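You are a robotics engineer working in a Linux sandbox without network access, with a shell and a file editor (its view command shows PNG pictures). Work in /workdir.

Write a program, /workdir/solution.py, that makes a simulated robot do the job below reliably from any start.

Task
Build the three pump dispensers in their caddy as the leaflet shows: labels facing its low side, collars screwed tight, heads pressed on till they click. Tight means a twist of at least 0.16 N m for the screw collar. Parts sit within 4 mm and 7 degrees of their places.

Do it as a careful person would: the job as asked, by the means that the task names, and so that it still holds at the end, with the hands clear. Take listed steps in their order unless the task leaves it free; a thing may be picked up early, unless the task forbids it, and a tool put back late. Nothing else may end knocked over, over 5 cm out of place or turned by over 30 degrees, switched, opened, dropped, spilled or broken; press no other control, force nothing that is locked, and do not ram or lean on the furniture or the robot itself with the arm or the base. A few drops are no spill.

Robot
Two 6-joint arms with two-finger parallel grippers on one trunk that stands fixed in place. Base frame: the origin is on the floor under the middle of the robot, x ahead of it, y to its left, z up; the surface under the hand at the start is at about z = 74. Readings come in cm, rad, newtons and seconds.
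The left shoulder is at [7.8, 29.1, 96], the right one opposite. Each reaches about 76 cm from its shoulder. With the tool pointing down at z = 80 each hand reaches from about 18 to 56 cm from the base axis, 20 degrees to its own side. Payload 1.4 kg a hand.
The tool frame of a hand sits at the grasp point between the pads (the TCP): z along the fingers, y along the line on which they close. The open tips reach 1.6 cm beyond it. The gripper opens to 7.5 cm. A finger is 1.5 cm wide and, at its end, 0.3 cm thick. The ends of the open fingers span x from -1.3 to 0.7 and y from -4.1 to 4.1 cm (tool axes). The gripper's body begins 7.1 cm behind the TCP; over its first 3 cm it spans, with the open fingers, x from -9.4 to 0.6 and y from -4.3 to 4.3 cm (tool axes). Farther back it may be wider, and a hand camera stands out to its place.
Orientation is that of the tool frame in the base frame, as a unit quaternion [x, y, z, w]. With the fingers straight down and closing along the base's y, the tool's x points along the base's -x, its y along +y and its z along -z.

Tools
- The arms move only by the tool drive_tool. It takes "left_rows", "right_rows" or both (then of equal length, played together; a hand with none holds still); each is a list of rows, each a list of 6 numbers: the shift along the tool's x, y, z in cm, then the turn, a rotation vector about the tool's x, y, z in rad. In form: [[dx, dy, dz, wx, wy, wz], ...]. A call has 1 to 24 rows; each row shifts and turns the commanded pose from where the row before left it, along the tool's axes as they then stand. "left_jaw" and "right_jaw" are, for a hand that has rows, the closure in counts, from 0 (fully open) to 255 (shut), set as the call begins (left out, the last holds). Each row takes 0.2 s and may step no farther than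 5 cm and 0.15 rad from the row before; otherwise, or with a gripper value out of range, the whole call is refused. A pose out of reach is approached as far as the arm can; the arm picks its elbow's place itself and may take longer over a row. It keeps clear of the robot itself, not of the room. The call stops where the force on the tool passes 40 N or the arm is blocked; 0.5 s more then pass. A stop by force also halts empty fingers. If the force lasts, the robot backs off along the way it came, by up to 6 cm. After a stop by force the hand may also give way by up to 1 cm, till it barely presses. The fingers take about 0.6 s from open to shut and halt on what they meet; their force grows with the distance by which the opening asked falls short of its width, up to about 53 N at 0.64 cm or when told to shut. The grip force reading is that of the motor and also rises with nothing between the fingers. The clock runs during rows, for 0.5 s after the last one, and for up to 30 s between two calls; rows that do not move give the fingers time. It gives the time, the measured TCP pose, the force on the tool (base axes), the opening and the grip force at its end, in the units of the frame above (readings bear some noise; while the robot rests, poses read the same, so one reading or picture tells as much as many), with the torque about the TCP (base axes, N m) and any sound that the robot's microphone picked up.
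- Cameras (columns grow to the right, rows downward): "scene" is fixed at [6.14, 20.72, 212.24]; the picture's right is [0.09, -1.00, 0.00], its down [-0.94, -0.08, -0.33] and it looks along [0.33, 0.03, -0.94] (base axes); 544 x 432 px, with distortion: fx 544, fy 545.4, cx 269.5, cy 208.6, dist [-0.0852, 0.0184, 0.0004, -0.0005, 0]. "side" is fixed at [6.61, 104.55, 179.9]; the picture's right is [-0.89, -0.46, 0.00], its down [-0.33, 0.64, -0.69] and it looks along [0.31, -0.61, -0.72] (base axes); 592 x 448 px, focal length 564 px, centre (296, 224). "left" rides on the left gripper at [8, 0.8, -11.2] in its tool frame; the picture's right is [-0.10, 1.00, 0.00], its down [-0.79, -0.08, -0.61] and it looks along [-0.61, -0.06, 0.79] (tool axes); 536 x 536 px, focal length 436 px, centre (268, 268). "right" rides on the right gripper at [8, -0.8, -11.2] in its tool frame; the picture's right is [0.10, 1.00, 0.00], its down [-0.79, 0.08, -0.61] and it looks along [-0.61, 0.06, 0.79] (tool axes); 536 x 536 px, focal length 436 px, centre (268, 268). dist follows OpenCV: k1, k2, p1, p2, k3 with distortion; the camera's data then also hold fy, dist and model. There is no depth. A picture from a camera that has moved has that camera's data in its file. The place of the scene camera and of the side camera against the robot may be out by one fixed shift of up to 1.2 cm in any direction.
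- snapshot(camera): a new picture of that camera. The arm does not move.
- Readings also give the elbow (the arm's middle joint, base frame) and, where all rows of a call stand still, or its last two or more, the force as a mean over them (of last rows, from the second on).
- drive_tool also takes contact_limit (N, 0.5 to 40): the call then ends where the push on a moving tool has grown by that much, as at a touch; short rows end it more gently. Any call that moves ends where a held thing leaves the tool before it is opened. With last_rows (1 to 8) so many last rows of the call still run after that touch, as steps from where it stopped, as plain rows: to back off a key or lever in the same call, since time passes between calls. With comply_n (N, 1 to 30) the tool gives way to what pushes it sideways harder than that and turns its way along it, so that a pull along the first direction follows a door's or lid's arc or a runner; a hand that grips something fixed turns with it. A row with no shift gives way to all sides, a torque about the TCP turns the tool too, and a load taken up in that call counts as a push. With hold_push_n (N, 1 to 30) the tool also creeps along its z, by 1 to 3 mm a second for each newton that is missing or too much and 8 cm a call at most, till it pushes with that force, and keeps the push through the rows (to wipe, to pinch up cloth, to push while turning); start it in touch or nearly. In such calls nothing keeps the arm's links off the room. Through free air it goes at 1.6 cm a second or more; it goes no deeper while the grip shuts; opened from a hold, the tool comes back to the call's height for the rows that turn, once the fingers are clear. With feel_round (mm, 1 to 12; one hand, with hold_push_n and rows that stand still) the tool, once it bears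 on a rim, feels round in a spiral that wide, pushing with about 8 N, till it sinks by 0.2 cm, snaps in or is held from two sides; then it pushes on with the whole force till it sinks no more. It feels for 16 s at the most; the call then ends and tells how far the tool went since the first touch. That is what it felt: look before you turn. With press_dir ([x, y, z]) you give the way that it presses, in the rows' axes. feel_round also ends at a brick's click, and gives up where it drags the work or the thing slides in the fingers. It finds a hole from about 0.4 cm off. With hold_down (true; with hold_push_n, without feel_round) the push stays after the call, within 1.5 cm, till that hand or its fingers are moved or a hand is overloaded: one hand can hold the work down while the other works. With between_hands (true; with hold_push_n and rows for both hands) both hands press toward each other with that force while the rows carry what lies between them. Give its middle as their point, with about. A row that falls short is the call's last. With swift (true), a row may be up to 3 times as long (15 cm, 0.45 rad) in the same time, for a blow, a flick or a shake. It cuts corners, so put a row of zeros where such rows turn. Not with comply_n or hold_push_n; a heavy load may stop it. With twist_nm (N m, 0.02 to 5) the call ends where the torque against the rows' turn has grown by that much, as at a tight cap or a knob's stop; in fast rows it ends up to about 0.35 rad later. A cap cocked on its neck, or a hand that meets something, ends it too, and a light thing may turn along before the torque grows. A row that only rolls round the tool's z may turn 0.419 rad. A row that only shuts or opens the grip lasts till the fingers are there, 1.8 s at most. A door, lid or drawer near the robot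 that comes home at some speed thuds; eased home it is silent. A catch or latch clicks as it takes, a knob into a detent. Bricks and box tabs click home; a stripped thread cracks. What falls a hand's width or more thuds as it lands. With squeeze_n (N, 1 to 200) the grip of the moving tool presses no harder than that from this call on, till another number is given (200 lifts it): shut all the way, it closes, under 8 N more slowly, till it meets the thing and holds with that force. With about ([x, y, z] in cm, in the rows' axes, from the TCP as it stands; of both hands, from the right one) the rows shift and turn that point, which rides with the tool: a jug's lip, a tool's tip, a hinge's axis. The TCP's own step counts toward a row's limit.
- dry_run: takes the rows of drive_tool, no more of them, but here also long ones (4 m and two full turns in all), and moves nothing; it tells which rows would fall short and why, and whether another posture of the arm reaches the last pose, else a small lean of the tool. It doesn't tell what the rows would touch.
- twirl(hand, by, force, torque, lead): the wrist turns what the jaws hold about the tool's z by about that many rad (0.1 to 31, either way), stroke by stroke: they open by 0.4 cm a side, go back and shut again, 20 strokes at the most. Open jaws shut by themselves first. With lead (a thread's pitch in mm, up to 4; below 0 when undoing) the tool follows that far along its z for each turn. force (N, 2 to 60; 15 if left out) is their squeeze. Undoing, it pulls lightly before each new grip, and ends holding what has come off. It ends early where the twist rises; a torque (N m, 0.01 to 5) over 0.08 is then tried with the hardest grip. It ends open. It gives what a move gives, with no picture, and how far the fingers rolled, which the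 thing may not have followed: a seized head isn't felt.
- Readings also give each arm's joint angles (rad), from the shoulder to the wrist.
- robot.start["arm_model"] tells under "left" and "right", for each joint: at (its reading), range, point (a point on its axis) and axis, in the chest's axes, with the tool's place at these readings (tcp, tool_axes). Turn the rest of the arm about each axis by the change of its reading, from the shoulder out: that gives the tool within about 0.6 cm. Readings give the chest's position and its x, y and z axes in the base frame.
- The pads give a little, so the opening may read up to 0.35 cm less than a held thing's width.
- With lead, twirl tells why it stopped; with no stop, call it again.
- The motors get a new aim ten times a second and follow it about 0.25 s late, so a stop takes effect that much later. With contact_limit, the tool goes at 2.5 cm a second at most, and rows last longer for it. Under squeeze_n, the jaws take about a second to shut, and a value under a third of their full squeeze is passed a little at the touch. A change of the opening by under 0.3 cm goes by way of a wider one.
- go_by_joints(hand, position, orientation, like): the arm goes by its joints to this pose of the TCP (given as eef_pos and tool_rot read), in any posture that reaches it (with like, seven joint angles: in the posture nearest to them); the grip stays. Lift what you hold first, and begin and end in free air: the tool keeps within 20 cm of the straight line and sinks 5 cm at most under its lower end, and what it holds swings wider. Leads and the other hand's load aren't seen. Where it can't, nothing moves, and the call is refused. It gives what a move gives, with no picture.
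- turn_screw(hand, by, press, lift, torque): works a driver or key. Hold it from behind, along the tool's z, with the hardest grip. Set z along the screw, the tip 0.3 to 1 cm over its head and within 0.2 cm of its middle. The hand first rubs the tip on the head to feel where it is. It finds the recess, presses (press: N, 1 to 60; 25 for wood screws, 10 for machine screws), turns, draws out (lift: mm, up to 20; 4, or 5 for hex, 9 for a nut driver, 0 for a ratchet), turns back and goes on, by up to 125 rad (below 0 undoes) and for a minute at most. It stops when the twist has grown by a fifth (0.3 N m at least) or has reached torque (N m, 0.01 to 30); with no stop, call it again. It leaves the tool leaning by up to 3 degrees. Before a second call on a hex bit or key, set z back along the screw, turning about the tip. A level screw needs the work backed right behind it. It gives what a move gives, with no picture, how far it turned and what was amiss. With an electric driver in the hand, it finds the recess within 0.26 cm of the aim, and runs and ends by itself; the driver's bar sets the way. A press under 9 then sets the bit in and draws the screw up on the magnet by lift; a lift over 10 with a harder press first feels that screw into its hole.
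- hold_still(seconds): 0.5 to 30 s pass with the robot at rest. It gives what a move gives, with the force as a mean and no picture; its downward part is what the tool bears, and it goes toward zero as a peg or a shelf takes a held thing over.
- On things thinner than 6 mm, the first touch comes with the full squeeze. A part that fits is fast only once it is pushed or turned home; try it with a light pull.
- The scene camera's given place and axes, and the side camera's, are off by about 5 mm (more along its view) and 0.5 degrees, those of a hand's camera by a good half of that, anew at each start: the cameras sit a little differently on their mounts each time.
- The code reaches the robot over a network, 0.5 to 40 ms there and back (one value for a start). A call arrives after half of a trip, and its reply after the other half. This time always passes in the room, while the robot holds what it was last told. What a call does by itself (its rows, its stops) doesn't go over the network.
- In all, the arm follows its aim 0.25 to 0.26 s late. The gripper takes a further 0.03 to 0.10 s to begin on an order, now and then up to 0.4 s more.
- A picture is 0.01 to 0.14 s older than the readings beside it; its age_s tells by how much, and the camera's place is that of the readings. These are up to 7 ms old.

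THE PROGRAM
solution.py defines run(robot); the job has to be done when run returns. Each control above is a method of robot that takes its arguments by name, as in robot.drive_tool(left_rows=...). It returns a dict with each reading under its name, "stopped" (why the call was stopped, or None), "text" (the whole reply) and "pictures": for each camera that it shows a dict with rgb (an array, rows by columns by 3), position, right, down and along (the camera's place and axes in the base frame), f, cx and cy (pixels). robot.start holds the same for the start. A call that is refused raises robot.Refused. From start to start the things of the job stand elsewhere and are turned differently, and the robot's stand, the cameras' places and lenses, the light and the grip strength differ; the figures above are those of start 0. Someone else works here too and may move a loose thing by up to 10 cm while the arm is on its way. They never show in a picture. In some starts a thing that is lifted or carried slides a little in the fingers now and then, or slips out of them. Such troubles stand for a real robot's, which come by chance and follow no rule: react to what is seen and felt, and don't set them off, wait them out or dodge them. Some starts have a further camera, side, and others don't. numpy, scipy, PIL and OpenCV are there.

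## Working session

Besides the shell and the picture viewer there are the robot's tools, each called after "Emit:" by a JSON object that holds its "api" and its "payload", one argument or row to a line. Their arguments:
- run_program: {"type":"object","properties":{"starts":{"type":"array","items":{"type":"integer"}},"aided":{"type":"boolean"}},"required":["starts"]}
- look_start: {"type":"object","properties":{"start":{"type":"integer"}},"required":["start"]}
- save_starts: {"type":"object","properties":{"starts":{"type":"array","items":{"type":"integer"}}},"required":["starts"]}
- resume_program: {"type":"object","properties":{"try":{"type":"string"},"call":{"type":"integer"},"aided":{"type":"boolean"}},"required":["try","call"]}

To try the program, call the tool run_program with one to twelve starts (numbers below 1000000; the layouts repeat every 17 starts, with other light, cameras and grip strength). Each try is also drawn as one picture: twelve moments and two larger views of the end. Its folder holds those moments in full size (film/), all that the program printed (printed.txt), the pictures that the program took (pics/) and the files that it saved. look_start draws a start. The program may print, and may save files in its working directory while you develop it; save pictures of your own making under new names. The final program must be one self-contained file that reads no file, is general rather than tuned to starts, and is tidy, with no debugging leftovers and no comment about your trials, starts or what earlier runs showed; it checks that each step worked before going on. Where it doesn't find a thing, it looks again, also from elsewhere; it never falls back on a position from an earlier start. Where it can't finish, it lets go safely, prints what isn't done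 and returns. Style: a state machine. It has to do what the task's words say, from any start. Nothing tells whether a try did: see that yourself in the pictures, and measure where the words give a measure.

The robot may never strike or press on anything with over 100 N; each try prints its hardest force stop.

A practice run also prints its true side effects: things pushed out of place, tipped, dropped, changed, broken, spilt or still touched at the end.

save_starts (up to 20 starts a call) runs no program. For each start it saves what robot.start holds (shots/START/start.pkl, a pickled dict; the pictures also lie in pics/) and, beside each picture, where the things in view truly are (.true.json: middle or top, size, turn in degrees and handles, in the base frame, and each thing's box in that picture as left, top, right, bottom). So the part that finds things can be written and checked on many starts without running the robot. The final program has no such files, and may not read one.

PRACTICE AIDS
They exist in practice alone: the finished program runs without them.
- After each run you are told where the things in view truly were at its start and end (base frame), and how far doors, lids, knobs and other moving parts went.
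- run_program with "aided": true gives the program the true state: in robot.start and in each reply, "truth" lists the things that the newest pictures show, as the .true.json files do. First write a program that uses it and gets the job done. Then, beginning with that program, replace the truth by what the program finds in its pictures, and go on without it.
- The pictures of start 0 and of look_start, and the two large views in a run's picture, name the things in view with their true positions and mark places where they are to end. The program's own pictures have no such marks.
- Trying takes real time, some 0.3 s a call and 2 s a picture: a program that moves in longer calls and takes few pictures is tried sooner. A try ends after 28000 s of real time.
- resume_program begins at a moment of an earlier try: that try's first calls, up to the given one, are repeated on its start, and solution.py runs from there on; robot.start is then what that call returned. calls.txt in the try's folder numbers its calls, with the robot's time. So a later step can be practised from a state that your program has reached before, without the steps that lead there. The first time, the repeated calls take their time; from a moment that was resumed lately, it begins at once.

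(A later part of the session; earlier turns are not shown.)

Emit:
{"api": "run_program", "payload": {
  "starts": [47,42,61,68,70,55,39,57,43,46,66,67],
  "aided": true
}}

```text
start 47: the program ran to its end; ended at 1182 s after 806 calls; force stops 0; side effects: none; picture: runs/025_start47/film.png
truly, at the start (base frame, cm): caddy middle [25.8, 52.1, 77.1], turned -43.0 degrees; green bottle middle [27.9, 69.2, 80.1], turned -34.0 degrees; neck seal middle [19.6, 70.5, 74.6], turned -99.0 degrees; pump middle [50.9, 41.0, 82.4], turned -45.0 degrees; brown bottle middle [6.8, 66.1, 80.1], turned -17.0 degrees; neck seal middle [-2.6, 62.6, 74.6], turned 20.0 degrees; pump middle [55.2, 36.8, 82.4], turned -45.0 degrees; blue bottle middle [8.7, 76.0, 80.1], turned 48.0 degrees; neck seal middle [23.5, 32.4, 74.6], turned 45.0 degrees; pump middle [59.4, 32.5, 82.4], turned -45.0 degrees; screw collar middle [41.6, 45.7, 75.1], turned -102.0 degrees; pump head middle [26.6, 26.1, 75.1], turned 86.0 degrees; screw collar middle [44.0, 30.8, 75.1], turned 154.0 degrees; pump head middle [32.4, 57.5, 75.1], turned 15.0 degrees; screw collar middle [47.9, 20.5, 75.1], turned -141.0 degrees; pump head middle [20.8, 41.3, 75.1], turned -97.0 degrees
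truly, at the end (base frame, cm): caddy middle [25.8, 52.1, 77.1], turned -43.0 degrees; green bottle middle [20.1, 57.3, 81.3], turned -46.0 degrees; pump middle [20.1, 57.4, 84.3], turned -29.0 degrees; brown bottle middle [25.7, 52.1, 81.3], turned -43.0 degrees; pump middle [25.8, 52.1, 84.3], turned -63.0 degrees; blue bottle middle [31.5, 46.6, 81.3], turned -41.0 degrees; pump middle [31.5, 46.7, 84.3], turned -54.0 degrees; screw collar middle [31.5, 46.6, 87.3], turned 158.0 degrees; pump head middle [30.5, 45.5, 91.8], turned -40.0 degrees; screw collar middle [20.1, 57.3, 87.3], turned 171.0 degrees; pump head middle [24.7, 50.9, 91.8], turned -43.0 degrees; screw collar middle [25.7, 52.1, 87.3], turned -156.0 degrees; pump head middle [19.0, 56.2, 91.8], turned -44.0 degrees
('[806]', 'All three dispensers are built.') setbacks 0

start 42: the program ran to its end; ended at 2072 s after 1104 calls; force stops 0; side effects: none; picture: runs/025_start42/film.png
truly, at the start (base frame, cm): caddy middle [59.7, 35.4, 77.1], turned -45.0 degrees; green bottle middle [34.4, 53.4, 80.1], turned 160.0 degrees; neck seal middle [52.0, 20.5, 74.6], turned -43.0 degrees; pump middle [60.0, -7.0, 82.4], turned -90.0 degrees; brown bottle middle [39.8, 44.3, 80.1], turned 86.0 degrees; neck seal middle [46.0, 19.2, 74.6], turned -108.0 degrees; pump middle [60.0, -13.0, 82.4], turned -90.0 degrees; blue bottle middle [34.9, 26.6, 80.1], turned -36.0 degrees; neck seal middle [35.1, 16.4, 74.6], turned 64.0 degrees; pump middle [60.0, -19.0, 82.4], turned -90.0 degrees; screw collar middle [51.9, 13.5, 75.1], turned 174.0 degrees; pump head middle [47.9, 3.3, 75.1], turned 11.0 degrees; screw collar middle [34.4, -21.9, 75.1], turned 54.0 degrees; pump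 head middle [49.3, -25.8, 75.1], turned -127.0 degrees; screw collar middle [41.0, -8.6, 75.1], turned -71.0 degrees; pump head middle [35.4, 7.1, 75.1], turned 106.0 degrees
truly, at the end (base frame, cm): caddy middle [59.7, 35.4, 77.1], turned -45.0 degrees; green bottle middle [54.0, 41.0, 81.3], turned 135.0 degrees; neck seal middle [54.2, 41.0, 87.8], turned 12.0 degrees; pump middle [59.8, 35.4, 84.3], turned -36.0 degrees; brown bottle middle [59.7, 35.3, 81.3], turned 131.0 degrees; neck seal middle [59.7, 35.4, 87.2], turned -30.0 degrees; pump middle [60.0, -7.1, 82.4], turned -103.0 degrees; blue bottle middle [65.3, 29.9, 81.3], turned -43.0 degrees; neck seal middle [65.3, 30.0, 87.8], turned 162.0 degrees; pump middle [60.0, -19.0, 82.4], turned -90.0 degrees; screw collar middle [51.9, 13.5, 75.1], turned 174.0 degrees; pump head middle [47.9, 3.3, 75.1], turned 11.0 degrees; screw collar middle [34.4, -21.9, 75.1], turned 54.0 degrees; pump head middle [49.3, -25.8, 75.1], turned -127.0 degrees; screw collar middle [41.0, -8.6, 75.1], turned -71.0 degrees; pump head middle [35.4, 7.1, 75.1], turned 106.0 degrees
('[1104]', 'Not done: seal of the green bottle, seal of the blue bottle, pump of the green bottle, pump of the blue bottle, collar of the green bottle setbacks 14

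start 61: the program ran to its end; ended at 1154 s after 769 calls; force stops 0; side effects: none; picture: runs/025_start61/film.png
truly, at the start (base frame, cm): caddy middle [35.5, 35.9, 77.1], turned 91.0 degrees; green bottle middle [53.9, 71.3, 80.1], turned 178.0 degrees; neck seal middle [58.4, 43.7, 74.6], turned 19.0 degrees; pump middle [50.0, 3.0, 82.4], turned -90.0 degrees; brown bottle middle [31.8, 67.6, 80.1], turned 77.0 degrees; neck seal middle [24.3, 33.5, 74.6], turned -116.0 degrees; pump middle [50.0, -3.0, 82.4], turned -90.0 degrees; blue bottle middle [51.0, 59.5, 80.1], turned 174.0 degrees; neck seal middle [33.0, 7.7, 74.6], turned 150.0 degrees; pump middle [50.0, -9.0, 82.4], turned -90.0 degrees; screw collar middle [33.9, 18.9, 75.1], turned 57.0 degrees; pump head middle [54.2, 27.6, 75.1], turned 54.0 degrees; screw collar middle [40.4, -14.5, 75.1], turned -34.0 degrees; pump head middle [19.2, 30.8, 75.1], turned -8.0 degrees; screw collar middle [55.6, 20.2, 75.1], turned -175.0 degrees; pump head middle [41.0, 18.0, 75.1], turned 15.0 degrees
truly, at the end (base frame, cm): caddy middle [35.4, 35.9, 77.1], turned 91.0 degrees; green bottle middle [35.4, 28.0, 81.3], turned 92.0 degrees; pump middle [35.4, 28.1, 84.3], turned -120.0 degrees; brown bottle middle [35.4, 35.8, 81.3], turned 91.0 degrees; pump middle [35.5, 35.8, 84.3], turned -43.0 degrees; blue bottle middle [35.3, 43.8, 81.3], turned 92.0 degrees; pump middle [35.3, 43.8, 84.3], turned -78.0 degrees; screw collar middle [35.4, 35.8, 87.3], turned 147.0 degrees; pump head middle [36.9, 28.0, 91.7], turned 89.0 degrees; screw collar middle [35.3, 43.8, 87.3], turned -6.0 degrees; pump head middle [36.9, 43.8, 91.7], turned 92.0 degrees; screw collar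 middle [35.4, 28.0, 87.3], turned 177.0 degrees; pump head middle [37.0, 35.8, 91.7], turned 91.0 degrees
('[769]', 'All three dispensers are built.') setbacks 0

start 68: the program ran to its end; ended at 1766 s after 1136 calls; force stops 0; side effects: none; picture: runs/025_start68/film.png
truly, at the start (base frame, cm): caddy middle [48.7, 34.2, 77.1], turned -79.0 degrees; green bottle middle [30.2, 61.0, 80.1], turned 173.0 degrees; neck seal middle [46.3, 18.4, 74.6], turned 168.0 degrees; pump middle [55.0, 3.0, 82.4], turned -90.0 degrees; brown bottle middle [34.9, 36.6, 80.1], turned 158.0 degrees; neck seal middle [27.3, 41.0, 74.6], turned 30.0 degrees; pump middle [55.0, -3.0, 82.4], turned -90.0 degrees; blue bottle middle [38.8, 54.4, 80.1], turned -159.0 degrees; neck seal middle [60.2, 37.8, 74.6], turned -15.0 degrees; pump middle [55.0, -9.0, 82.4], turned -90.0 degrees; screw collar middle [46.7, 7.9, 75.1], turned 164.0 degrees; pump head middle [47.1, -0.3, 75.1], turned -174.0 degrees; screw collar middle [73.3, -4.6, 75.1], turned 174.0 degrees; pump head middle [30.4, -3.0, 75.1], turned 32.0 degrees; screw collar middle [41.0, -4.7, 75.1], turned -4.0 degrees; pump head middle [34.7, -14.9, 75.1], turned 149.0 degrees
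truly, at the end (base frame, cm): caddy middle [48.7, 34.1, 77.1], turned -79.0 degrees; green bottle middle [47.1, 41.9, 81.3], turned 101.0 degrees; pump middle [47.1, 41.9, 84.3], turned -67.0 degrees; brown bottle middle [48.6, 34.0, 81.3], turned 101.0 degrees; pump middle [48.6, 34.0, 84.3], turned -78.0 degrees; blue bottle middle [50.2, 26.4, 81.3], turned 102.0 degrees; pump middle [50.2, 26.3, 84.3], turned -91.0 degrees; screw collar middle [48.6, 34.0, 87.3], turned -55.0 degrees; pump head middle [47.1, 33.7, 91.8], turned -78.0 degrees; screw collar middle [50.2, 26.4, 87.3], turned -114.0 degrees; pump head middle [48.6, 26.0, 91.8], turned -78.0 degrees; screw collar middle [47.1, 41.9, 87.3], turned 88.0 degrees; pump head middle [45.6, 41.6, 91.8], turned -78.0 degrees
('[1136]', 'All three dispensers are built.') setbacks 9

start 70: the program ran to its end; ended at 1294 s after 868 calls; force stops 0; side effects: none; picture: runs/025_start70/film.png
truly, at the start (base frame, cm): caddy middle [51.1, 9.0, 77.1], turned -89.0 degrees; green bottle middle [50.0, 39.4, 80.1], turned -93.0 degrees; neck seal middle [55.8, 44.1, 74.6], turned -18.0 degrees; pump middle [55.0, -12.0, 82.4], turned -90.0 degrees; brown bottle middle [31.0, 48.4, 80.1], turned 78.0 degrees; neck seal middle [32.8, -10.7, 74.6], turned -19.0 degrees; pump middle [55.0, -18.0, 82.4], turned -90.0 degrees; blue bottle middle [29.5, 36.6, 80.1], turned -24.0 degrees; neck seal middle [32.1, 14.3, 74.6], turned 61.0 degrees; pump middle [55.0, -24.0, 82.4], turned -90.0 degrees; screw collar middle [36.6, 8.8, 75.1], turned -125.0 degrees; pump head middle [39.2, 23.0, 75.1], turned 79.0 degrees; screw collar middle [59.4, 1.4, 75.1], turned -138.0 degrees; pump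 head middle [25.3, 13.3, 75.1], turned -179.0 degrees; screw collar middle [41.5, -3.1, 75.1], turned -123.0 degrees; pump head middle [42.4, -13.1, 75.1], turned -85.0 degrees
truly, at the end (base frame, cm): caddy middle [51.1, 9.0, 77.1], turned -89.0 degrees; green bottle middle [50.8, 16.8, 81.3], turned -88.0 degrees; brown bottle middle [51.1, 9.1, 81.3], turned -89.0 degrees; blue bottle middle [51.2, 1.1, 81.3], turned -91.0 degrees; pump middle [51.3, 1.1, 84.3], turned -50.0 degrees; screw collar middle [50.8, 16.8, 87.3], turned -168.0 degrees; pump head middle [49.7, 1.1, 91.8], turned -90.0 degrees; screw collar middle [51.2, 1.1, 87.3], turned 91.0 degrees; pump head middle [49.3, 16.7, 91.8], turned -87.0 degrees; screw collar middle [51.1, 9.1, 87.3], turned -175.0 degrees; pump head middle [49.6, 9.1, 91.8], turned -89.0 degrees
('[868]', 'All three dispensers are built.') setbacks 0

start 55: the program ran to its end; ended at 2405 s after 1336 calls; force stops 0; side effects: none; picture: runs/025_start55/film.png
truly, at the start (base frame, cm): caddy middle [39.9, 40.2, 77.1], turned 180.0 degrees; green bottle middle [39.1, 93.6, 80.1], turned 178.0 degrees; neck seal middle [29.8, 69.5, 74.6], turned 11.0 degrees; pump middle [50.0, 23.0, 82.4], turned -90.0 degrees; brown bottle middle [48.5, 53.9, 80.1], turned -69.0 degrees; neck seal middle [22.5, 32.3, 74.6], turned 48.0 degrees; pump middle [50.0, 17.0, 82.4], turned -90.0 degrees; blue bottle middle [56.7, 84.0, 80.1], turned -101.0 degrees; neck seal middle [38.0, 59.3, 74.6], turned 29.0 degrees; pump middle [50.0, 11.0, 82.4], turned -90.0 degrees; screw collar middle [23.7, 53.0, 75.1], turned -132.0 degrees; pump head middle [36.3, 28.1, 75.1], turned 111.0 degrees; screw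 collar middle [42.6, 8.7, 75.1], turned 66.0 degrees; pump head middle [23.7, 12.1, 75.1], turned 26.0 degrees; screw collar middle [35.2, 15.0, 75.1], turned -148.0 degrees; pump head middle [62.0, 17.9, 75.1], turned 171.0 degrees
truly, at the end (base frame, cm): caddy middle [39.9, 40.2, 77.1], turned 180.0 degrees; green bottle middle [47.8, 40.3, 81.3], turned -180.0 degrees; neck seal middle [47.9, 40.4, 87.9], turned -35.0 degrees; pump middle [40.0, 40.0, 84.3], turned -38.0 degrees; brown bottle middle [40.0, 40.1, 81.3], turned 179.0 degrees; pump middle [32.0, 40.1, 84.3], turned -17.0 degrees; blue bottle middle [32.0, 40.1, 81.3], turned 178.0 degrees; pump middle [50.0, 11.0, 82.4], turned -90.0 degrees; screw collar middle [40.0, 40.1, 87.3], turned 87.0 degrees; pump head middle [32.0, 41.7, 91.8], turned 177.0 degrees; screw collar middle [42.6, 8.7, 75.1], turned 66.0 degrees; pump head middle [40.0, 41.6, 91.8], turned 180.0 degrees; screw collar middle [32.0, 40.1, 87.3], turned 166.0 degrees; pump head middle [31.6, 8.0, 75.1], turned -168.0 degrees
('[1336]', 'Not done: seal of the green bottle, pump of the green bottle, collar of the green bottle, head of the green bottle.') setbacks 10

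start 39: the program ran to its end; ended at 1221 s after 802 calls; force stops 0; side effects: none; picture: runs/025_start39/film.png
truly, at the start (base frame, cm): caddy middle [45.9, 11.0, 77.1], turned -90.0 degrees; green bottle middle [49.2, 30.8, 80.1], turned 127.0 degrees; neck seal middle [31.3, 47.1, 74.6], turned -172.0 degrees; pump middle [55.0, -12.0, 82.4], turned -90.0 degrees; brown bottle middle [42.3, 54.4, 80.1], turned -13.0 degrees; neck seal middle [28.7, 13.7, 74.6], turned 56.0 degrees; pump middle [55.0, -18.0, 82.4], turned -90.0 degrees; blue bottle middle [51.3, 47.1, 80.1], turned -136.0 degrees; neck seal middle [31.6, 6.0, 74.6], turned 125.0 degrees; pump middle [55.0, -24.0, 82.4], turned -90.0 degrees; screw collar middle [34.3, 0.2, 75.1], turned 156.0 degrees; pump head middle [41.7, -21.7, 75.1], turned 37.0 degrees; screw collar middle [42.8, -14.5, 75.1], turned -41.0 degrees; pump head middle [36.3, -11.5, 75.1], turned -159.0 degrees; screw collar middle [59.3, 8.1, 75.1], turned -121.0 degrees; pump head middle [36.7, -33.4, 75.1], turned 75.0 degrees
truly, at the end (base frame, cm): caddy middle [45.9, 11.0, 77.1], turned -90.0 degrees; green bottle middle [46.0, 18.9, 81.3], turned 90.0 degrees; pump middle [46.0, 19.0, 84.3], turned -93.0 degrees; brown bottle middle [46.0, 11.1, 81.3], turned -90.0 degrees; pump middle [45.9, 3.1, 84.3], turned -10.0 degrees; blue bottle middle [45.9, 3.1, 81.3], turned 90.0 degrees; pump middle [46.0, 11.0, 84.3], turned -65.0 degrees; screw collar middle [46.0, 18.9, 87.3], turned -143.0 degrees; pump head middle [44.4, 11.0, 91.8], turned -89.0 degrees; screw collar middle [45.9, 3.1, 87.3], turned 56.0 degrees; pump head middle [44.4, 18.9, 91.8], turned -89.0 degrees; screw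 collar middle [46.0, 11.1, 87.3], turned -176.0 degrees; pump head middle [44.3, 3.1, 91.7], turned -90.0 degrees
('[802]', 'All three dispensers are built.') setbacks 0

start 57: the program ran to its end; ended at 1607 s after 1072 calls; force stops 0; side effects: none; picture: runs/025_start57/film.png
truly, at the start (base frame, cm): caddy middle [46.1, 44.3, 77.1], turned 90.0 degrees; green bottle middle [26.8, 62.3, 80.1], turned -54.0 degrees; neck seal middle [31.2, 44.6, 74.6], turned 133.0 degrees; pump middle [50.0, 23.0, 82.4], turned -90.0 degrees; brown bottle middle [32.9, 76.2, 80.1], turned 133.0 degrees; neck seal middle [39.6, 92.9, 74.6], turned -27.0 degrees; pump middle [50.0, 17.0, 82.4], turned -90.0 degrees; blue bottle middle [57.2, 87.0, 80.1], turned 96.0 degrees; neck seal middle [41.1, 60.9, 74.6], turned 116.0 degrees; pump middle [50.0, 11.0, 82.4], turned -90.0 degrees; screw collar middle [31.0, 13.5, 75.1], turned -151.0 degrees; pump head middle [33.9, 22.8, 75.1], turned 113.0 degrees; screw collar middle [54.1, 5.2, 75.1], turned -35.0 degrees; pump head middle [28.1, 37.3, 75.1], turned 104.0 degrees; screw collar middle [25.8, 30.4, 75.1], turned -52.0 degrees; pump head middle [42.0, 24.1, 75.1], turned -62.0 degrees
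truly, at the end (base frame, cm): caddy middle [46.0, 44.3, 77.1], turned 91.0 degrees; green bottle middle [46.0, 36.4, 81.3], turned -90.0 degrees; pump middle [45.8, 52.3, 84.3], turned -98.0 degrees; brown bottle middle [46.1, 44.3, 81.3], turned 91.0 degrees; pump middle [46.0, 44.3, 84.3], turned -98.0 degrees; blue bottle middle [45.8, 52.3, 81.3], turned 90.0 degrees; screw collar middle [46.1, 44.3, 87.3], turned -60.0 degrees; pump head middle [47.6, 36.4, 91.8], turned 91.0 degrees; screw collar middle [45.8, 52.3, 87.3], turned -3.0 degrees; pump head middle [47.6, 44.4, 91.8], turned 92.0 degrees; screw collar middle [46.0, 36.4, 87.3], turned -165.0 degrees; pump head middle [47.4, 52.3, 91.7], turned 91.0 degrees
('[1072]', 'All three dispensers are built.') setbacks 6

start 43: the program ran to its end; ended at 1400 s after 911 calls; force stops 0; side effects: none; picture: runs/025_start43/film.png
truly, at the start (base frame, cm): caddy middle [48.1, 23.0, 77.1], turned -178.0 degrees; green bottle middle [59.2, 51.4, 80.1], turned 21.0 degrees; neck seal middle [25.1, 34.2, 74.6], turned -9.0 degrees; pump middle [55.0, 3.0, 82.4], turned -90.0 degrees; brown bottle middle [43.0, 71.2, 80.1], turned 74.0 degrees; neck seal middle [34.4, 15.6, 74.6], turned 140.0 degrees; pump middle [55.0, -3.0, 82.4], turned -90.0 degrees; blue bottle middle [38.4, 54.7, 80.1], turned 95.0 degrees; neck seal middle [27.6, 39.9, 74.6], turned 59.0 degrees; pump middle [55.0, -9.0, 82.4], turned -90.0 degrees; screw collar middle [43.7, 15.3, 75.1], turned 6.0 degrees; pump head middle [35.3, 32.2, 75.1], turned 157.0 degrees; screw collar middle [46.2, -9.5, 75.1], turned -47.0 degrees; pump head middle [52.6, -21.3, 75.1], turned -44.0 degrees; screw collar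 middle [66.2, -16.1, 75.1], turned -152.0 degrees; pump head middle [35.2, -12.6, 75.1], turned 12.0 degrees
truly, at the end (base frame, cm): caddy middle [48.1, 23.0, 77.1], turned -178.0 degrees; green bottle middle [56.0, 23.2, 81.3], turned 3.0 degrees; pump middle [56.0, 23.2, 84.3], turned -76.0 degrees; brown bottle middle [48.2, 23.1, 81.3], turned 2.0 degrees; pump middle [48.3, 23.1, 84.3], turned -119.0 degrees; blue bottle middle [40.2, 22.8, 81.3], turned -177.0 degrees; pump middle [40.2, 22.8, 84.3], turned -23.0 degrees; screw collar middle [48.2, 23.1, 87.3], turned -160.0 degrees; pump head middle [55.9, 24.8, 91.8], turned -179.0 degrees; screw collar middle [56.0, 23.2, 87.3], turned -23.0 degrees; pump head middle [40.2, 24.4, 91.8], turned -179.0 degrees; screw collar middle [40.2, 22.8, 87.3], turned -169.0 degrees; pump head middle [48.2, 24.7, 91.7], turned -180.0 degrees
('[911]', 'All three dispensers are built.') setbacks 4

start 46: the program ran to its end; ended at 1090 s after 753 calls; force stops 0; side effects: none; picture: runs/025_start46/film.png
truly, at the start (base frame, cm): caddy middle [49.2, 22.8, 77.1], turned 112.0 degrees; green bottle middle [36.7, 31.0, 80.1], turned -171.0 degrees; neck seal middle [29.7, 32.0, 74.6], turned -146.0 degrees; pump middle [50.0, -7.0, 82.4], turned -90.0 degrees; brown bottle middle [40.7, 45.9, 80.1], turned -100.0 degrees; neck seal middle [43.3, 53.8, 74.6], turned -69.0 degrees; pump middle [50.0, -13.0, 82.4], turned -90.0 degrees; blue bottle middle [23.5, 38.6, 80.1], turned 111.0 degrees; neck seal middle [27.5, -4.2, 74.6], turned 51.0 degrees; pump middle [50.0, -19.0, 82.4], turned -90.0 degrees; screw collar middle [41.8, 7.0, 75.1], turned 90.0 degrees; pump head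 middle [37.4, 18.1, 75.1], turned 157.0 degrees; screw collar middle [21.6, -10.3, 75.1], turned -159.0 degrees; pump head middle [36.1, 2.4, 75.1], turned 87.0 degrees; screw collar middle [41.4, -3.6, 75.1], turned 83.0 degrees; pump head middle [29.2, 19.4, 75.1], turned 72.0 degrees
truly, at the end (base frame, cm): caddy middle [49.2, 22.9, 77.1], turned 112.0 degrees; green bottle middle [52.3, 15.6, 81.3], turned 112.0 degrees; pump middle [52.2, 15.6, 84.3], turned -119.0 degrees; brown bottle middle [49.2, 22.8, 81.3], turned -67.0 degrees; pump middle [49.2, 22.8, 84.3], turned -89.0 degrees; blue bottle middle [46.3, 30.2, 81.3], turned 113.0 degrees; pump middle [46.3, 30.2, 84.3], turned -62.0 degrees; screw collar middle [52.3, 15.6, 87.3], turned 69.0 degrees; pump head middle [53.7, 16.2, 91.8], turned 112.0 degrees; screw collar middle [46.3, 30.2, 87.3], turned 17.0 degrees; pump head middle [50.7, 23.4, 91.7], turned 113.0 degrees; screw collar middle [49.2, 22.8, 87.3], turned -169.0 degrees; pump head middle [47.7, 30.8, 91.7], turned 113.0 degrees
('[753]', 'All three dispensers are built.') setbacks 0

start 66: the program ran to its end; ended at 1291 s after 892 calls; force stops 0; side effects: none; picture: runs/025_start66/film.png
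truly, at the start (base frame, cm): caddy middle [53.3, 38.7, 77.1], turned -64.0 degrees; green bottle middle [40.3, 59.4, 80.1], turned 121.0 degrees; neck seal middle [35.6, 50.9, 74.6], turned 164.0 degrees; pump middle [50.0, 13.0, 82.4], turned -90.0 degrees; brown bottle middle [27.0, 56.3, 80.1], turned -112.0 degrees; neck seal middle [49.9, 65.9, 74.6], turned -100.0 degrees; pump middle [50.0, 7.0, 82.4], turned -90.0 degrees; blue bottle middle [36.1, 68.7, 80.1], turned 18.0 degrees; neck seal middle [29.9, 44.7, 74.6], turned 89.0 degrees; pump middle [50.0, 1.0, 82.4], turned -90.0 degrees; screw collar middle [21.1, 8.0, 75.1], turned -175.0 degrees; pump head middle [37.9, 16.5, 75.1], turned 161.0 degrees; screw collar middle [38.0, -6.9, 75.1], turned -38.0 degrees; pump head middle [46.4, -12.9, 75.1], turned 121.0 degrees; screw collar middle [59.7, 22.2, 75.1], turned 22.0 degrees; pump head middle [58.8, 13.7, 75.1], turned 79.0 degrees
truly, at the end (base frame, cm): caddy middle [53.2, 38.7, 77.1], turned -64.0 degrees; green bottle middle [49.8, 45.7, 81.3], turned 117.0 degrees; brown bottle middle [53.1, 38.7, 81.3], turned 116.0 degrees; pump middle [53.2, 38.7, 84.3], turned -68.0 degrees; blue bottle middle [56.8, 31.8, 81.3], turned -65.0 degrees; pump middle [56.8, 31.7, 84.3], turned -67.0 degrees; screw collar middle [56.8, 31.8, 87.3], turned -7.0 degrees; pump head middle [48.3, 45.0, 91.8], turned -64.0 degrees; screw collar middle [53.1, 38.7, 87.3], turned 18.0 degrees; pump head middle [51.7, 38.0, 91.8], turned -63.0 degrees; screw collar middle [49.8, 45.7, 87.3], turned 50.0 degrees; pump head middle [55.4, 31.0, 91.8], turned -65.0 degrees
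('[892]', 'All three dispensers are built.') setbacks 1

start 67: the program ran to its end; ended at 1384 s after 912 calls; force stops 0; side effects: none; picture: runs/025_start67/film.png
truly, at the start (base frame, cm): caddy middle [39.6, 32.4, 77.1], turned 0.0 degrees; green bottle middle [39.3, 61.2, 80.1], turned -115.0 degrees; neck seal middle [31.2, 50.4, 74.6], turned 97.0 degrees; pump middle [55.0, 8.0, 82.4], turned -90.0 degrees; brown bottle middle [60.0, 48.6, 80.1], turned 10.0 degrees; neck seal middle [48.4, 52.3, 74.6], turned -96.0 degrees; pump middle [55.0, 2.0, 82.4], turned -90.0 degrees; blue bottle middle [36.9, 43.3, 80.1], turned 108.0 degrees; neck seal middle [29.9, 40.4, 74.6], turned 77.0 degrees; pump middle [55.0, -4.0, 82.4], turned -90.0 degrees; screw collar middle [36.7, 2.2, 75.1], turned 86.0 degrees; pump head middle [52.8, 40.0, 75.1], turned 73.0 degrees; screw collar middle [67.5, -1.6, 75.1], turned 39.0 degrees; pump head middle [53.8, -18.1, 75.1], turned -108.0 degrees; screw collar middle [26.1, -3.7, 75.1], turned -34.0 degrees; pump head middle [47.9, 3.3, 75.1], turned -176.0 degrees
truly, at the end (base frame, cm): caddy middle [39.5, 32.4, 77.1], turned 0.0 degrees; green bottle middle [31.6, 32.5, 81.3], turned -180.0 degrees; pump middle [31.6, 32.5, 84.3], turned -102.0 degrees; brown bottle middle [39.5, 32.5, 81.3], turned 1.0 degrees; pump middle [39.5, 32.5, 84.3], turned 8.0 degrees; blue bottle middle [47.3, 32.5, 81.3], turned -2.0 degrees; pump middle [47.4, 32.5, 84.3], turned -104.0 degrees; screw collar middle [31.6, 32.5, 87.3], turned 116.0 degrees; pump head middle [31.6, 30.9, 91.8], turned 1.0 degrees; screw collar middle [47.3, 32.5, 87.3], turned 79.0 degrees; pump head middle [39.5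, 30.9, 91.8], turned 0.0 degrees; screw collar middle [39.5, 32.5, 87.3], turned 74.0 degrees; pump head middle [47.4, 31.0, 91.8], turned -1.0 degrees
('[912]', 'All three dispensers are built.') setbacks 0
```

```bash
cd /workdir && grep "PRINT\|TEXT\|STAND\|== app" runs/025_start42/log.txt | cut -c1-170 | head -70
```

```text
[20 46s]   STAND from [34.63 15.83 73.99] seal true [35.1 16.4 74.6] yaw 64.0 tilt 0 err [-0.36 -1.17  0.04] dyaw 0.0 lean 0.0
[20 46s] == approach green bottle left cost 0.91 tilt 25 green [34.02 52.6  74.  ]  
[53 109s] == approach brown bottle left cost 1.11 tilt 30 brown [39.37 43.47 74.01]  
[89 173s] == approach blue bottle left cost 1.92 tilt 45 blue [34.38 25.88 74.01]  
[125 228s] == approach seal of the green bottle left cost 0.67 tilt 20 seal [51.43 19.75 73.99]  
[155 267s] == approach seal of the brown bottle left cost 0.98 tilt 30 seal [45.51 18.49 73.99]  
[184 318s] == approach seal of the blue bottle left cost 1.49 tilt 40 seal [34.71 15.82 73.98]  
[211 362s] == approach pump of the green bottle left cost 3.25 tilt 60 pump [59.43 -7.76 86.  ]  
[243 424s] PRINT pump of the green bottle: it missed its way in
[249 437s] PRINT pump of the green bottle: got no clear view of the seal
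[354 655s] PRINT seal of the green bottle: found no seal
[432 851s] PRINT seal of the green bottle: found no seal
[506 1027s] PRINT seal of the green bottle: found no seal
[578 1180s] PRINT seal of the green bottle: found no seal
[580 1184s] == approach pump of the brown bottle left cost 3.11 tilt 60 pump [59.35 -7.69 86.04]  
[698 1404s] PRINT pump of the blue bottle: found no seal
[774 1567s] PRINT pump of the blue bottle: found no seal
[776 1570s] == approach pump of the blue bottle left cost 4.07 tilt 65 pump [ 59.35 -13.77  85.99]  
[807 1645s] PRINT pump of the blue bottle: it missed its way in
[811 1656s]   STAND from None seal true [54.2 41.  87.8] yaw 12.0 tilt 31 err [  8.26  14.69 -13.16] dyaw 0.0 lean 0.0
[823 1711s] PRINT pump of the blue bottle: got no clear view of the seal
[863 1798s] PRINT seal of the blue bottle: got no clear view of the seal
[939 1955s] PRINT seal of the blue bottle: found no seal
[1019 2122s] PRINT seal of the blue bottle: found no seal
[1104 2310s] PRINT seal of the blue bottle: found no seal
[1104 2310s] PRINT Not done: seal of the green bottle, seal of the blue bottle, pump of the green bottle, pump of the blue bottle, collar of the green bottle, collar of t
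```

```bash
cd /workdir && grep "PRINT\|TEXT\|STAND" runs/025_start55/log.txt | cut -c1-170 | head -40; for s in 68 57 43 66; do echo == $s; grep "PRINT" runs/025_start$s/log.txt | cut -c1-170; done; cat dev/hooks.py | head -150
```

```text
[270 467s] PRINT pump of the green bottle: it missed its way in
[282 505s] PRINT pump of the green bottle: got no clear view of the seal
[333 634s]   STAND from None seal true [47.9 40.4 87.9] yaw -36.0 tilt 41 err [  0.72  50.31 -12.82] dyaw -0.0 lean 69.0
[339 647s] PRINT seal of the green bottle: got no clear view of the seal
[341 652s]   STAND from [31.84  6.58 74.  ] head true [31.6  8.  75.1] yaw -168.0 tilt 0 err [ 4.58  8.19 -0.  ] dyaw -21.4 lean 0.0
[343 658s]   STAND from None collar true [35.2 15.  75.1] yaw -148.0 tilt 0 err [-0.08  0.08 -0.  ] dyaw 0.0 lean 0.0
[345 662s]   STAND from None head true [31.6  8.  75.1] yaw -168.0 tilt 0 err [-0.06  0.07 -0.  ] dyaw -0.6 lean 0.0
[398 817s]   STAND from None seal true [47.9 40.4 87.9] yaw -36.0 tilt 41 err [ -1.23  46.31 -12.82] dyaw 0.0 lean 69.0
[404 828s] PRINT seal of the green bottle: got no clear view of the seal
[457 959s]   STAND from None seal true [47.9 40.4 87.9] yaw -36.0 tilt 41 err [ -0.79  45.77 -12.82] dyaw -0.0 lean 69.0
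[463 969s] PRINT seal of the green bottle: got no clear view of the seal
[465 973s]   STAND from [34.75 27.64 73.99] head true [36.3 28.1 75.1] yaw 111.0 tilt 0 err [ 5.75 -5.17 -0.  ] dyaw 62.2 lean 0.0
[527 1094s]   STAND from [41.96 21.19 74.  ] head true [36.3 28.1 75.1] yaw 111.0 tilt 0 err [-1.18  0.95 -0.  ] dyaw 54.3 lean 0.0
[552 1152s] PRINT seal of the green bottle: found no seal
[657 1349s] PRINT seal of the green bottle: found no seal
[776 1596s] PRINT seal of the green bottle: found no seal
[909 1863s] PRINT pump of the blue bottle: found no seal
[1018 2093s] PRINT pump of the blue bottle: found no seal
[1303 3097s] TEXT None ['heard: snap']
[1331 3181s] TEXT None ['heard: snap']
[1336 3194s] PRINT Not done: seal of the green bottle, pump of the green bottle, collar of the green bottle, head of the green bottle.
== 68
[100 296s] PRINT green bottle: the pump slipped out of the right hand
[139 376s] PRINT brown bottle: got no clear view of the pump
[296 650s] PRINT seal of the blue bottle: it caught on the rim
[325 733s] PRINT pump of the green bottle: got no clear view of the pump
[361 841s] PRINT pump of the green bottle: it missed its way in
[367 857s] PRINT pump of the green bottle: got no clear view of the seal
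[534 1260s] PRINT pump of the blue bottle: the right arm fell short of its aim
[812 2007s] PRINT collar of the blue bottle: the collar slipped out of the right hand
[819 2018s] PRINT collar of the blue bottle: no hand can take it
[1136 2971s] PRINT All three dispensers are built.
== 57
[183 500s] PRINT green bottle: it missed its way in
[765 1869s] PRINT collar of the blue bottle: the collar is no longer where it was
[775 1879s] PRINT collar of the blue bottle: the collar is no longer where it was
[785 1888s] PRINT collar of the blue bottle: the collar is no longer where it was
[795 1898s] PRINT collar of the blue bottle: the collar is no longer where it was
[828 1963s] PRINT collar of the blue bottle: it missed its way in
[1072 2689s] PRINT All three dispensers are built.
== 43
[192 329s] PRINT seal of the blue bottle: the seal slipped out of the left hand
[642 1541s] PRINT collar of the blue bottle: it caught on the rim
[845 2134s] PRINT head of the blue bottle: the head slipped out of the left hand
[865 2189s] PRINT head of the blue bottle: the head slipped out of the right hand
[911 2312s] PRINT All three dispensers are built.
== 66
[206 360s] PRINT seal of the brown bottle: the seal is no longer where it was
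[892 2165s] PRINT All three dispensers are built.


# ================================================================ development hooks
import os, pickle, time, traceback, sys, gzip
np.set_printoptions(precision=2, suppress=True, linewidth=200)
_KIND = {'neck seal': 'seal', 'screw collar': 'collar', 'pump head': 'head', 'caddy': 'caddy', 'pump': 'pump', **{c + ' bottle': c for c in COLOURS}}
class _D: log = None; n = 0; looks = 0; truth = None; t = 0; replies = []; t0 = time.time(); builder = None; overlays = True; prints = 0; depth = 0; events = None
def say(*a):
    print('[%d %.0fs]' % (_D.n, time.time() - _D.t0), *a, file=_D.log, flush=True)
class Proxy:
    def __init__(s, robot): s.robot = robot; s.start = robot.start; s.Refused = robot.Refused
    def __getstate__(s): return dict(start=s.start)
    def __getattr__(s, name):
        if name.startswith('__') or name == 'robot': raise AttributeError(name)
        def call(**k):
            r = getattr(s.robot, name)(**k); _D.n += 1
            _D.truth = r.get('truth', _D.truth)
            pics = {c: {**p, 'rgb': cv2.imencode('.png', p['rgb'])[1]} for c, p in (r.get('pictures') or {}).items()}
            pickle.dump((name, k, {**r, 'pictures': pics}), _D.rec); _D.rec.flush()
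            if name != 'snapshot':
                odd = [l for l in r['text'].split('\n') if not l.startswith(('left', 'right', 't:', 'chest', 'truth', 'stops so far', 'heard: none'))]
                if odd or r['stopped']: say('TEXT', r['stopped'], odd)
            return r
        return call
def true_parts():
    out = []
    for t in _D.truth or []:
        if t['name'] in _KIND: out.append((_KIND[t['name']], np.array(t['centre'], float), t.get('yaw', 0), t.get('tilt', 0)))
    return out
_MID = {'seal': (0, 0, .64), 'pump': (0, 0, -3.6), 'caddy': (0, 0, 3.1), 'collar': (0, 0, 1.1), 'head': (0, -1.55, 1.1)}
def versus(t):
    c = apply(t.T, _MID.get(t.kind, (0, 0, 6.1))); o = [a for a in true_parts() if a[0] == t.kind]
    if not o: return '%s %s' % (t.kind, c)
    k, p, yaw, tilt = min(o, key=lambda a: norm(a[1] - c))
    return '%s true %s yaw %s tilt %s err %s dyaw %.1f lean %.1f' % (t.kind, p, yaw, tilt, c - p, math.degrees(wrap(yaw_of(t.T) - math.radians(yaw), t.shape.period or 1e-9)), math.degrees(lean_of(t.T)))
def overlay(world, name, pic):
    kept = dict(world.table_colours); st = Study(world, name, pic); world.table_colours = kept; im = pic['rgb'][:, :, ::-1].copy(); v = st.view
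    for s in st.sight([t for t in world.things if t.located]):
        u = v.project(apply(s.thing.T, s.points)); e, c = st.photo.edges(s.thing.shape.colour, u, s.normals, 2.5)
        for a, ee, cc in zip(np.round(u).astype(int), e, c):
            if 0 <= a[1] < im.shape[0] and 0 <= a[0] < im.shape[1]: im[a[1], a[0]] = (0, 255, 0) if cc > .3 and abs(ee) < 1.5 else (0, 0, 255)
    return im
_look = World.look
def look(self, name, picture=None, *a, **k):
    picture = picture or self.robot.snapshot(camera=name)['pictures'][name]
    t0 = time.process_time(); st = _look(self, name, picture, *a, **k); q = st.qualities
    say('look', name, '%.1fs' % (time.process_time() - t0), ' '.join('%s%.2f' % (t.kind[:3], v) for t, v in q.items() if name in SIDES or v < .5), *['MISS ' + t.kind for t in st.missing], *['v%s%.1f' % (t.kind[:3], t.votes) for t in q if t.kind in AMBIGUITIES and t.votes < 4 and name in SIDES])
    b = _D.builder
    if b and b.plan and b.plan.part and _D.truth and name in SIDES and b.job and b.state.__name__ not in ('choose', 'search'):
        say('     ', versus(b.plan.part), 'Q%.2f/%.2f' % (q.get(b.plan.part, -1), st.shares.get(b.plan.part, -1)), held(b.plan.part))
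        if b.plan.place and b.plan.place.anchor and b.state.__name__ not in ('approach', 'grasp'): say('     ', versus(b.plan.place.anchor))
    if _D.overlays:
        im = overlay(self, name, picture); cv2.putText(im, '%d %s' % (_D.n, b.state.__name__ if b else ''), (4, 16), 0, .55, (255, 0, 255), 2)
        cv2.imwrite('o%04d_%s.jpg' % (_D.n, name), im, [cv2.IMWRITE_JPEG_QUALITY, 92])
    return st
def held(t):
    if not isinstance(t.parent, Tool): return ''
    e = t.belief.x[t.cells]; return 'inhand %s %s' % (e[:3], np.degrees(e[3:]).round(1))
World.look = look
_stand = World.stand
def stand(self, thing, T):
    was = thing.p if thing.located else None; _stand(self, thing, T)
    if _D.n > 0: say('  STAND from', was, versus(thing))
World.stand = stand
_print = print
def print(*a, **k):
    if 'file' not in k:
        if sys.exc_info()[0] not in (None, Setback): say(traceback.format_exc())
        say('PRINT', *a); a = ('[%d]' % _D.n, *a)
        b = _D.builder
        if b and b.plan and b.plan.part and _D.truth: say('     ', versus(b.plan.part))
        _D.prints += 1
        if not str(a[1]).startswith(('Not done', 'All three', 'Trace')): return
        a = (str(a)[:150], 'setbacks', _D.prints - 1)
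    _print(*a, **k)
_settle = Arm.settle
def settle(self, goal, point, slack, *a, **k):
    n = _D.n; e = _settle(self, goal, point, slack, *a, **k)
    say('  settle %d calls err %.2f' % (_D.n - n, e), apply(self.tool.T, point) - apply(goal, point)); return e
Arm.settle = settle
_jaws = Arm.jaws
def jaws(self, *a, **k):
    r = _jaws(self, *a, **k); say('  jaws', a, self.tool.opening, self.reply[self.side + '_grip_force']); return r
Arm.jaws = jaws
def status(arm, tag=''):
    r = arm.reply; b = _D.builder
    say('  st', tag, 'F', r.get(arm.side + '_mean force', r[arm.side + '_force']), 'M', r[arm.side + '_moment'], 'lag', np.round(1e3 * (arm.aim - arm.tool.q)).astype(int), 'open', arm.tool.opening, 'off %.2f %.2f' % b.offset() if b.plan and b.plan.place else '', 'turned %.2f' % b.job.turned if b.job and b.job.turned else '')
_work = Arm.work
def work(self, path, *a, **k):
    r = _work(self, path, *a, **k); status(self); return r
Arm.work = work
def checkpoint(b):
    with gzip.open('c%04d_%s.pkl' % (_D.n, b.state.__name__), 'wb', 1) as f:
        start = b.world.robot.start
        b.world.robot.start = {**start, 'pictures': {c: {**p, 'rgb': np.zeros_like(p['rgb'])} for c, p in start['pictures'].items()}}
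        pickle.dump(b, f); b.world.robot.start = start
class _U(pickle.Unpickler):
    def find_class(s, m, n): return globals()[n] if n in globals() and not m.startswith(('numpy', 'builtins', 'scipy')) else super().find_class(m, n)
def restore(path, robot):
    b = _U(gzip.open(path)).load(); b.world.robot.robot = robot; b.world.robot.Refused = robot.Refused
    _D.n = int(os.path.basename(path)[1:5]); return b
def _register():
    import types
    if __name__ not in sys.modules or getattr(sys.modules[__name__], 'Builder', None) is not Builder:
        m = types.ModuleType(__name__); m.__dict__.update(globals()); sys.modules[__name__] = m
def traced(b):
    name = b.state.__name__
    if name == 'screw': return
    if name in ('choose', 'approach', 'align', 'recover', 'take_collar', 'thread', 'work_in', 'press', 'drag', 'square', 'verify', 'trim', 'gather'):
        try: checkpoint(b)
        except Exception as e: say('no checkpoint', repr(e))
    say('==', name, b.job or '', *((b.plan.arm.side, 'cost %.2f tilt %.0f' % (b.plan.cost, math.degrees(math.atan2(math.hypot(*b.plan.grip[:2, 2]), -b.plan.grip[2, 2])) * np.sign(-b.plan.grip[2, 0] or 1)), b.plan.part.kind, b.plan.part.p, '' if b.plan.place.anchor else ('RELAY %s' if b.plan.place.entry else 'DRAG %s') % b.plan.place.T[:3, 3]) if name == 'approach' else ()), (b.strokes.arm.side, np.round(b.strokes[2:], 2)) if name == 'square' and b.job.kind == 'collar' else np.degrees(b.askew()).round(1) if name == 'trim' else '')
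def _ident(t): return None if t is None else t.side if isinstance(t, Tool) else _D.builder.world.things.index(t)
def _record(cls, name, make):
    f = getattr(cls, name)
    def g(self, *a, **k):
        if _D.depth == 0 and (_D.builder or name == 'update'):
            pickle.dump((_D.n, _D.builder.state.__name__ if _D.builder else 'init', name, *make(self, *a, **k)), _D.events); _D.events.flush()
        _D.depth += 1
        try: return f(self, *a, **k)
        finally: _D.depth -= 1
    setattr(cls, name, g)
_record(Tool, 'update', lambda s, q, lag, o: (s.side, q, lag, o))
_record(World, 'look', lambda s, name, picture=None, seek=False: (name, picture is not None, seek))
_record(World, 'lose', lambda s, t: (_ident(t),))
_record(World, 'take', lambda s, t, tool, grip: (_ident(t), tool.side, grip))
_record(Thing, 'loosen', lambda s, d: (_ident(s), d))
_record(Thing, 'spin', lambda s, *a: (_ident(s), *a))
_record(Thing, 'attach', lambda s, p, d: (_ident(s), _ident(p), d))
_record(Thing, 'put', lambda s, p, T, d: (_ident(s), _ident(p), T, d, s.T, None))
RESUME = None
LIMIT = 14
def stop_at(b): return b.setbacks >= LIMIT or _D.n > 1500
def resumed(b): pass
def run(robot):
    _register(); _D.log = open('log.txt', 'w'); _D.rec = open('rec.pkl', 'wb'); _D.events = open('events.pkl', 'wb'); _D.truth = robot.start.get('truth'); _D.t0 = time.time()
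    pickle.dump(dict(robot.start), _D.rec)
    try:
        b = _D.builder = restore(RESUME, robot) if RESUME else Builder(Proxy(robot))
        resumed(b)
        while b.state and not stop_at(b):
            traced(b)
            b.step()
        b.report()
    except Exception:
        say(traceback.format_exc()); print(traceback.format_exc()[-400:])
    try: checkpoint(b)
    except Exception: pass
    say('END cpu %.0f' % time.process_time())
_confirm = World.confirm
```

```bash
cd /workdir && cat tmp/L.sh; bash tmp/L.sh 025_start42 228 250 230; echo; bash tmp/L.sh 025_start42 796 812 230
```

```text
#!/bin/bash
# L.sh run from to
awk -v a=$2 -v b=$3 '{n=substr($1,2)+0} /^\[/{on=(n>=a&&n<=b)} on' /workdir/runs/$1/log.txt | sed -E 's/ [0-9]+s\]/]/; s/  +/ /g; s/\[ /[/g' | cut -c1-${4:-190}
[228] look left 0.0s pum0.87
[228] pump true [54.1 40.6 97.9] yaw 4.0 tilt 2 err [-0.49 -0.88 -0.22] dyaw -0.0 lean 1.2 Q0.87/2.01 inhand [0.03 -0.01 0.01] [0. 0. -0.3]
[228] green true [54. 41. 81.3] yaw 135.0 tilt 0 err [-0.45 -0.7 -0.01] dyaw 0.1 lean 0.1
[230] look left 0.0s pum0.85
[230] pump true [54.1 41.1 96.6] yaw 5.0 tilt 1 err [-0.48 -0.89 -0.15] dyaw -0.0 lean 0.6 Q0.85/2.01 inhand [0.03 -0.01 0.01] [0. 0. -0.2]
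[230] green true [54. 41. 81.3] yaw 135.0 tilt 0 err [-0.45 -0.7 -0.01] dyaw 0.1 lean 0.1
[230] == inspect pump of the green bottle 
[234] look right 0.4s fin0.97 fin1.00 gre0.92 blu0.86 sea0.70 sea1.00 sea1.00 cad0.61 bro0.82 pum0.67
[234] pump true [54.1 41.3 96.6] yaw 5.0 tilt 1 err [-0.46 -0.8 -0.42] dyaw -0.0 lean 0.7 Q0.67/2.19 inhand [0.18 -0.01 0.12] [0.2 -0. -0.2]
[234] green true [54. 41. 81.3] yaw 135.0 tilt 0 err [-0.35 -0.69 -0.01] dyaw 0.2 lean 0.1
[237] == thread pump of the green bottle 
[241] settle 4 calls err 0.24 [-0.02 -0.02 -0.02]
[242] st F [0.2, -0.8, 0.8] M [-0.02, 0.01, 0.01] lag [8 24 7 -4 18 17] open 1.37 off 0.38 8.38 
[243] look left 0.1s pum0.92
[243] pump true [54.4 41. 93. ] yaw 5.0 tilt 1 err [-0.6 -1.02 -0.3 ] dyaw 0.0 lean 1.6 Q0.92/2.00 inhand [0.06 -0. 0.01] [-0.4 1.4 -0.2]
[243] green true [54. 41. 81.3] yaw 135.0 tilt 0 err [-0.34 -0.68 -0.01] dyaw 0.3 lean 0.1
[243] PRINT pump of the green bottle: it missed its way in
[243] pump true [54.4 41. 93. ] yaw 5.0 tilt 1 err [-0.6 -1.02 -0.3 ] dyaw 0.0 lean 1.6
[243] == recover pump of the green bottle 
[245] == choose pump of the green bottle 
[245] == align pump of the green bottle 
[245] == check_seal pump of the green bottle 
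[247] look left 0.1s gre0.83 cad1.00 bro0.87 pum0.97 MISS seal
[247] pump true [45.3 38. 93.1] yaw -10.0 tilt 43 err [-0.41 -0.72 -0.1 ] dyaw 0.0 lean 43.2 Q0.97/1.98 inhand [0.04 -0. 0.03] [-0.4 1.1 -0.2]
[247] green true [54. 41. 81.3] yaw 135.0 tilt 0 err [-0.43 -0.73 -0.01] dyaw -0.4 lean 0.1
[249] END 0.17 facing 0.65 scale 10 votes 4.0 table collar true [51.9 13.5 75.1] yaw 174.0 tilt 0 err [-0.55 -0.67 0.01] dyaw -0.0 lean 0.0
[249] look left 0.2s gre1.00 sea1.00 cad0.95 bro0.93 rac0.95 col1.00 hea1.00 pum0.87 pum0.49 pum0.89 MISS seal
[249] pump true [44. 41.1 92.7] yaw -114.0 tilt 43 err [-0.43 -0.7 -0.05] dyaw 0.0 lean 44.0 Q0.89/2.00 inhand [0.04 -0. 0.02] [-0.4 1.3 -0.2]
[249] green true [54. 41. 81.3] yaw 135.0 tilt 0 err [-0.47 -0.72 -0. ] dyaw -0.4 lean 0.1
[249] PRINT pump of the green bottle: got no clear view of the seal
[249] pump true [44. 41.1 92.7] yaw -114.0 tilt 43 err [-0.43 -0.7 -0.05] dyaw 0.0 lean 44.0
[249] == recover pump of the green bottle 
[249] == choose pump of the green bottle 
[249] == put_aside seal of the green bottle 
[249] == align seal of the green bottle 

[796] look left 0.0s pum0.91
[796] pump true [65.5 30.1 96.6] yaw -16.0 tilt 2 err [-0.65 -1.02 -0.01] dyaw 0.0 lean 0.8 Q0.91/2.01 inhand [0.09 -0.01 0.05] [0. 0.1 -0.3]
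[796] blue true [65.3 29.9 81.3] yaw -43.0 tilt 0 err [-0.48 -0.86 -0. ] dyaw -0.5 lean 0.3
[796] == inspect pump of the blue bottle 
[799] look right 0.5s fin0.98 fin0.97 gre0.78 blu0.97 sea1.00 cad0.54 bro0.62 pum0.67 pum0.52
[799] pump true [65.5 30. 96.4] yaw -16.0 tilt 2 err [-0.52 -0.9 -0.01] dyaw 0.0 lean 2.7 Q0.67/2.15 inhand [0.04 -0.01 0.1 ] [-0. -2.1 -0.3]
[799] blue true [65.3 29.9 81.3] yaw -43.0 tilt 0 err [-0.5 -0.86 -0. ] dyaw -0.7 lean 0.3
[801] == thread pump of the blue bottle 
[805] settle 4 calls err 1.16 [-0.1 0.1 0. ]
[806] st F [0.5, 0.8, 0.8] M [-0.01, 0.01, -0.04] lag [10 23 4 -2 18 16] open 1.39 off 0.56 8.44 
[807] look left 0.1s pum0.93
[807] pump true [65.4 30.4 92.8] yaw -17.0 tilt 0 err [-0.46 -0.84 -0.13] dyaw -0.0 lean 0.9 Q0.93/2.00 inhand [0.08 -0. 0.11] [-0.5 -2.3 -0.3]
[807] blue true [65.3 29.9 81.3] yaw -43.0 tilt 0 err [-0.5 -0.87 -0. ] dyaw -0.7 lean 0.3
[807] PRINT pump of the blue bottle: it missed its way in
[807] pump true [65.4 30.4 92.8] yaw -17.0 tilt 0 err [-0.46 -0.84 -0.13] dyaw -0.0 lean 0.9
[807] == recover pump of the blue bottle 
[809] == choose pump of the blue bottle 
[809] == align pump of the blue bottle 
[809] == check_seal pump of the blue bottle 
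[811] STAND from None seal true [54.2 41. 87.8] yaw 12.0 tilt 31 err [8.26 14.69 -13.16] dyaw 0.0 lean 0.0
[811] look left 0.2s gre0.62 blu0.98 sea0.50 sea0.41 bro0.94 pum0.92 pum0.86
[811] pump true [55.1 30.7 91.5] yaw -23.0 tilt 35 err [-0.39 -0.76 -0.06] dyaw 0.0 lean 34.3 Q0.92/1.76 inhand [0.07 -0. 0.11] [-0.5 -2.2 -0.3]
[811] blue true [65.3 29.9 81.3] yaw -43.0 tilt 0 err [-0.47 -0.86 -0. ] dyaw -0.9 lean 0.3
```

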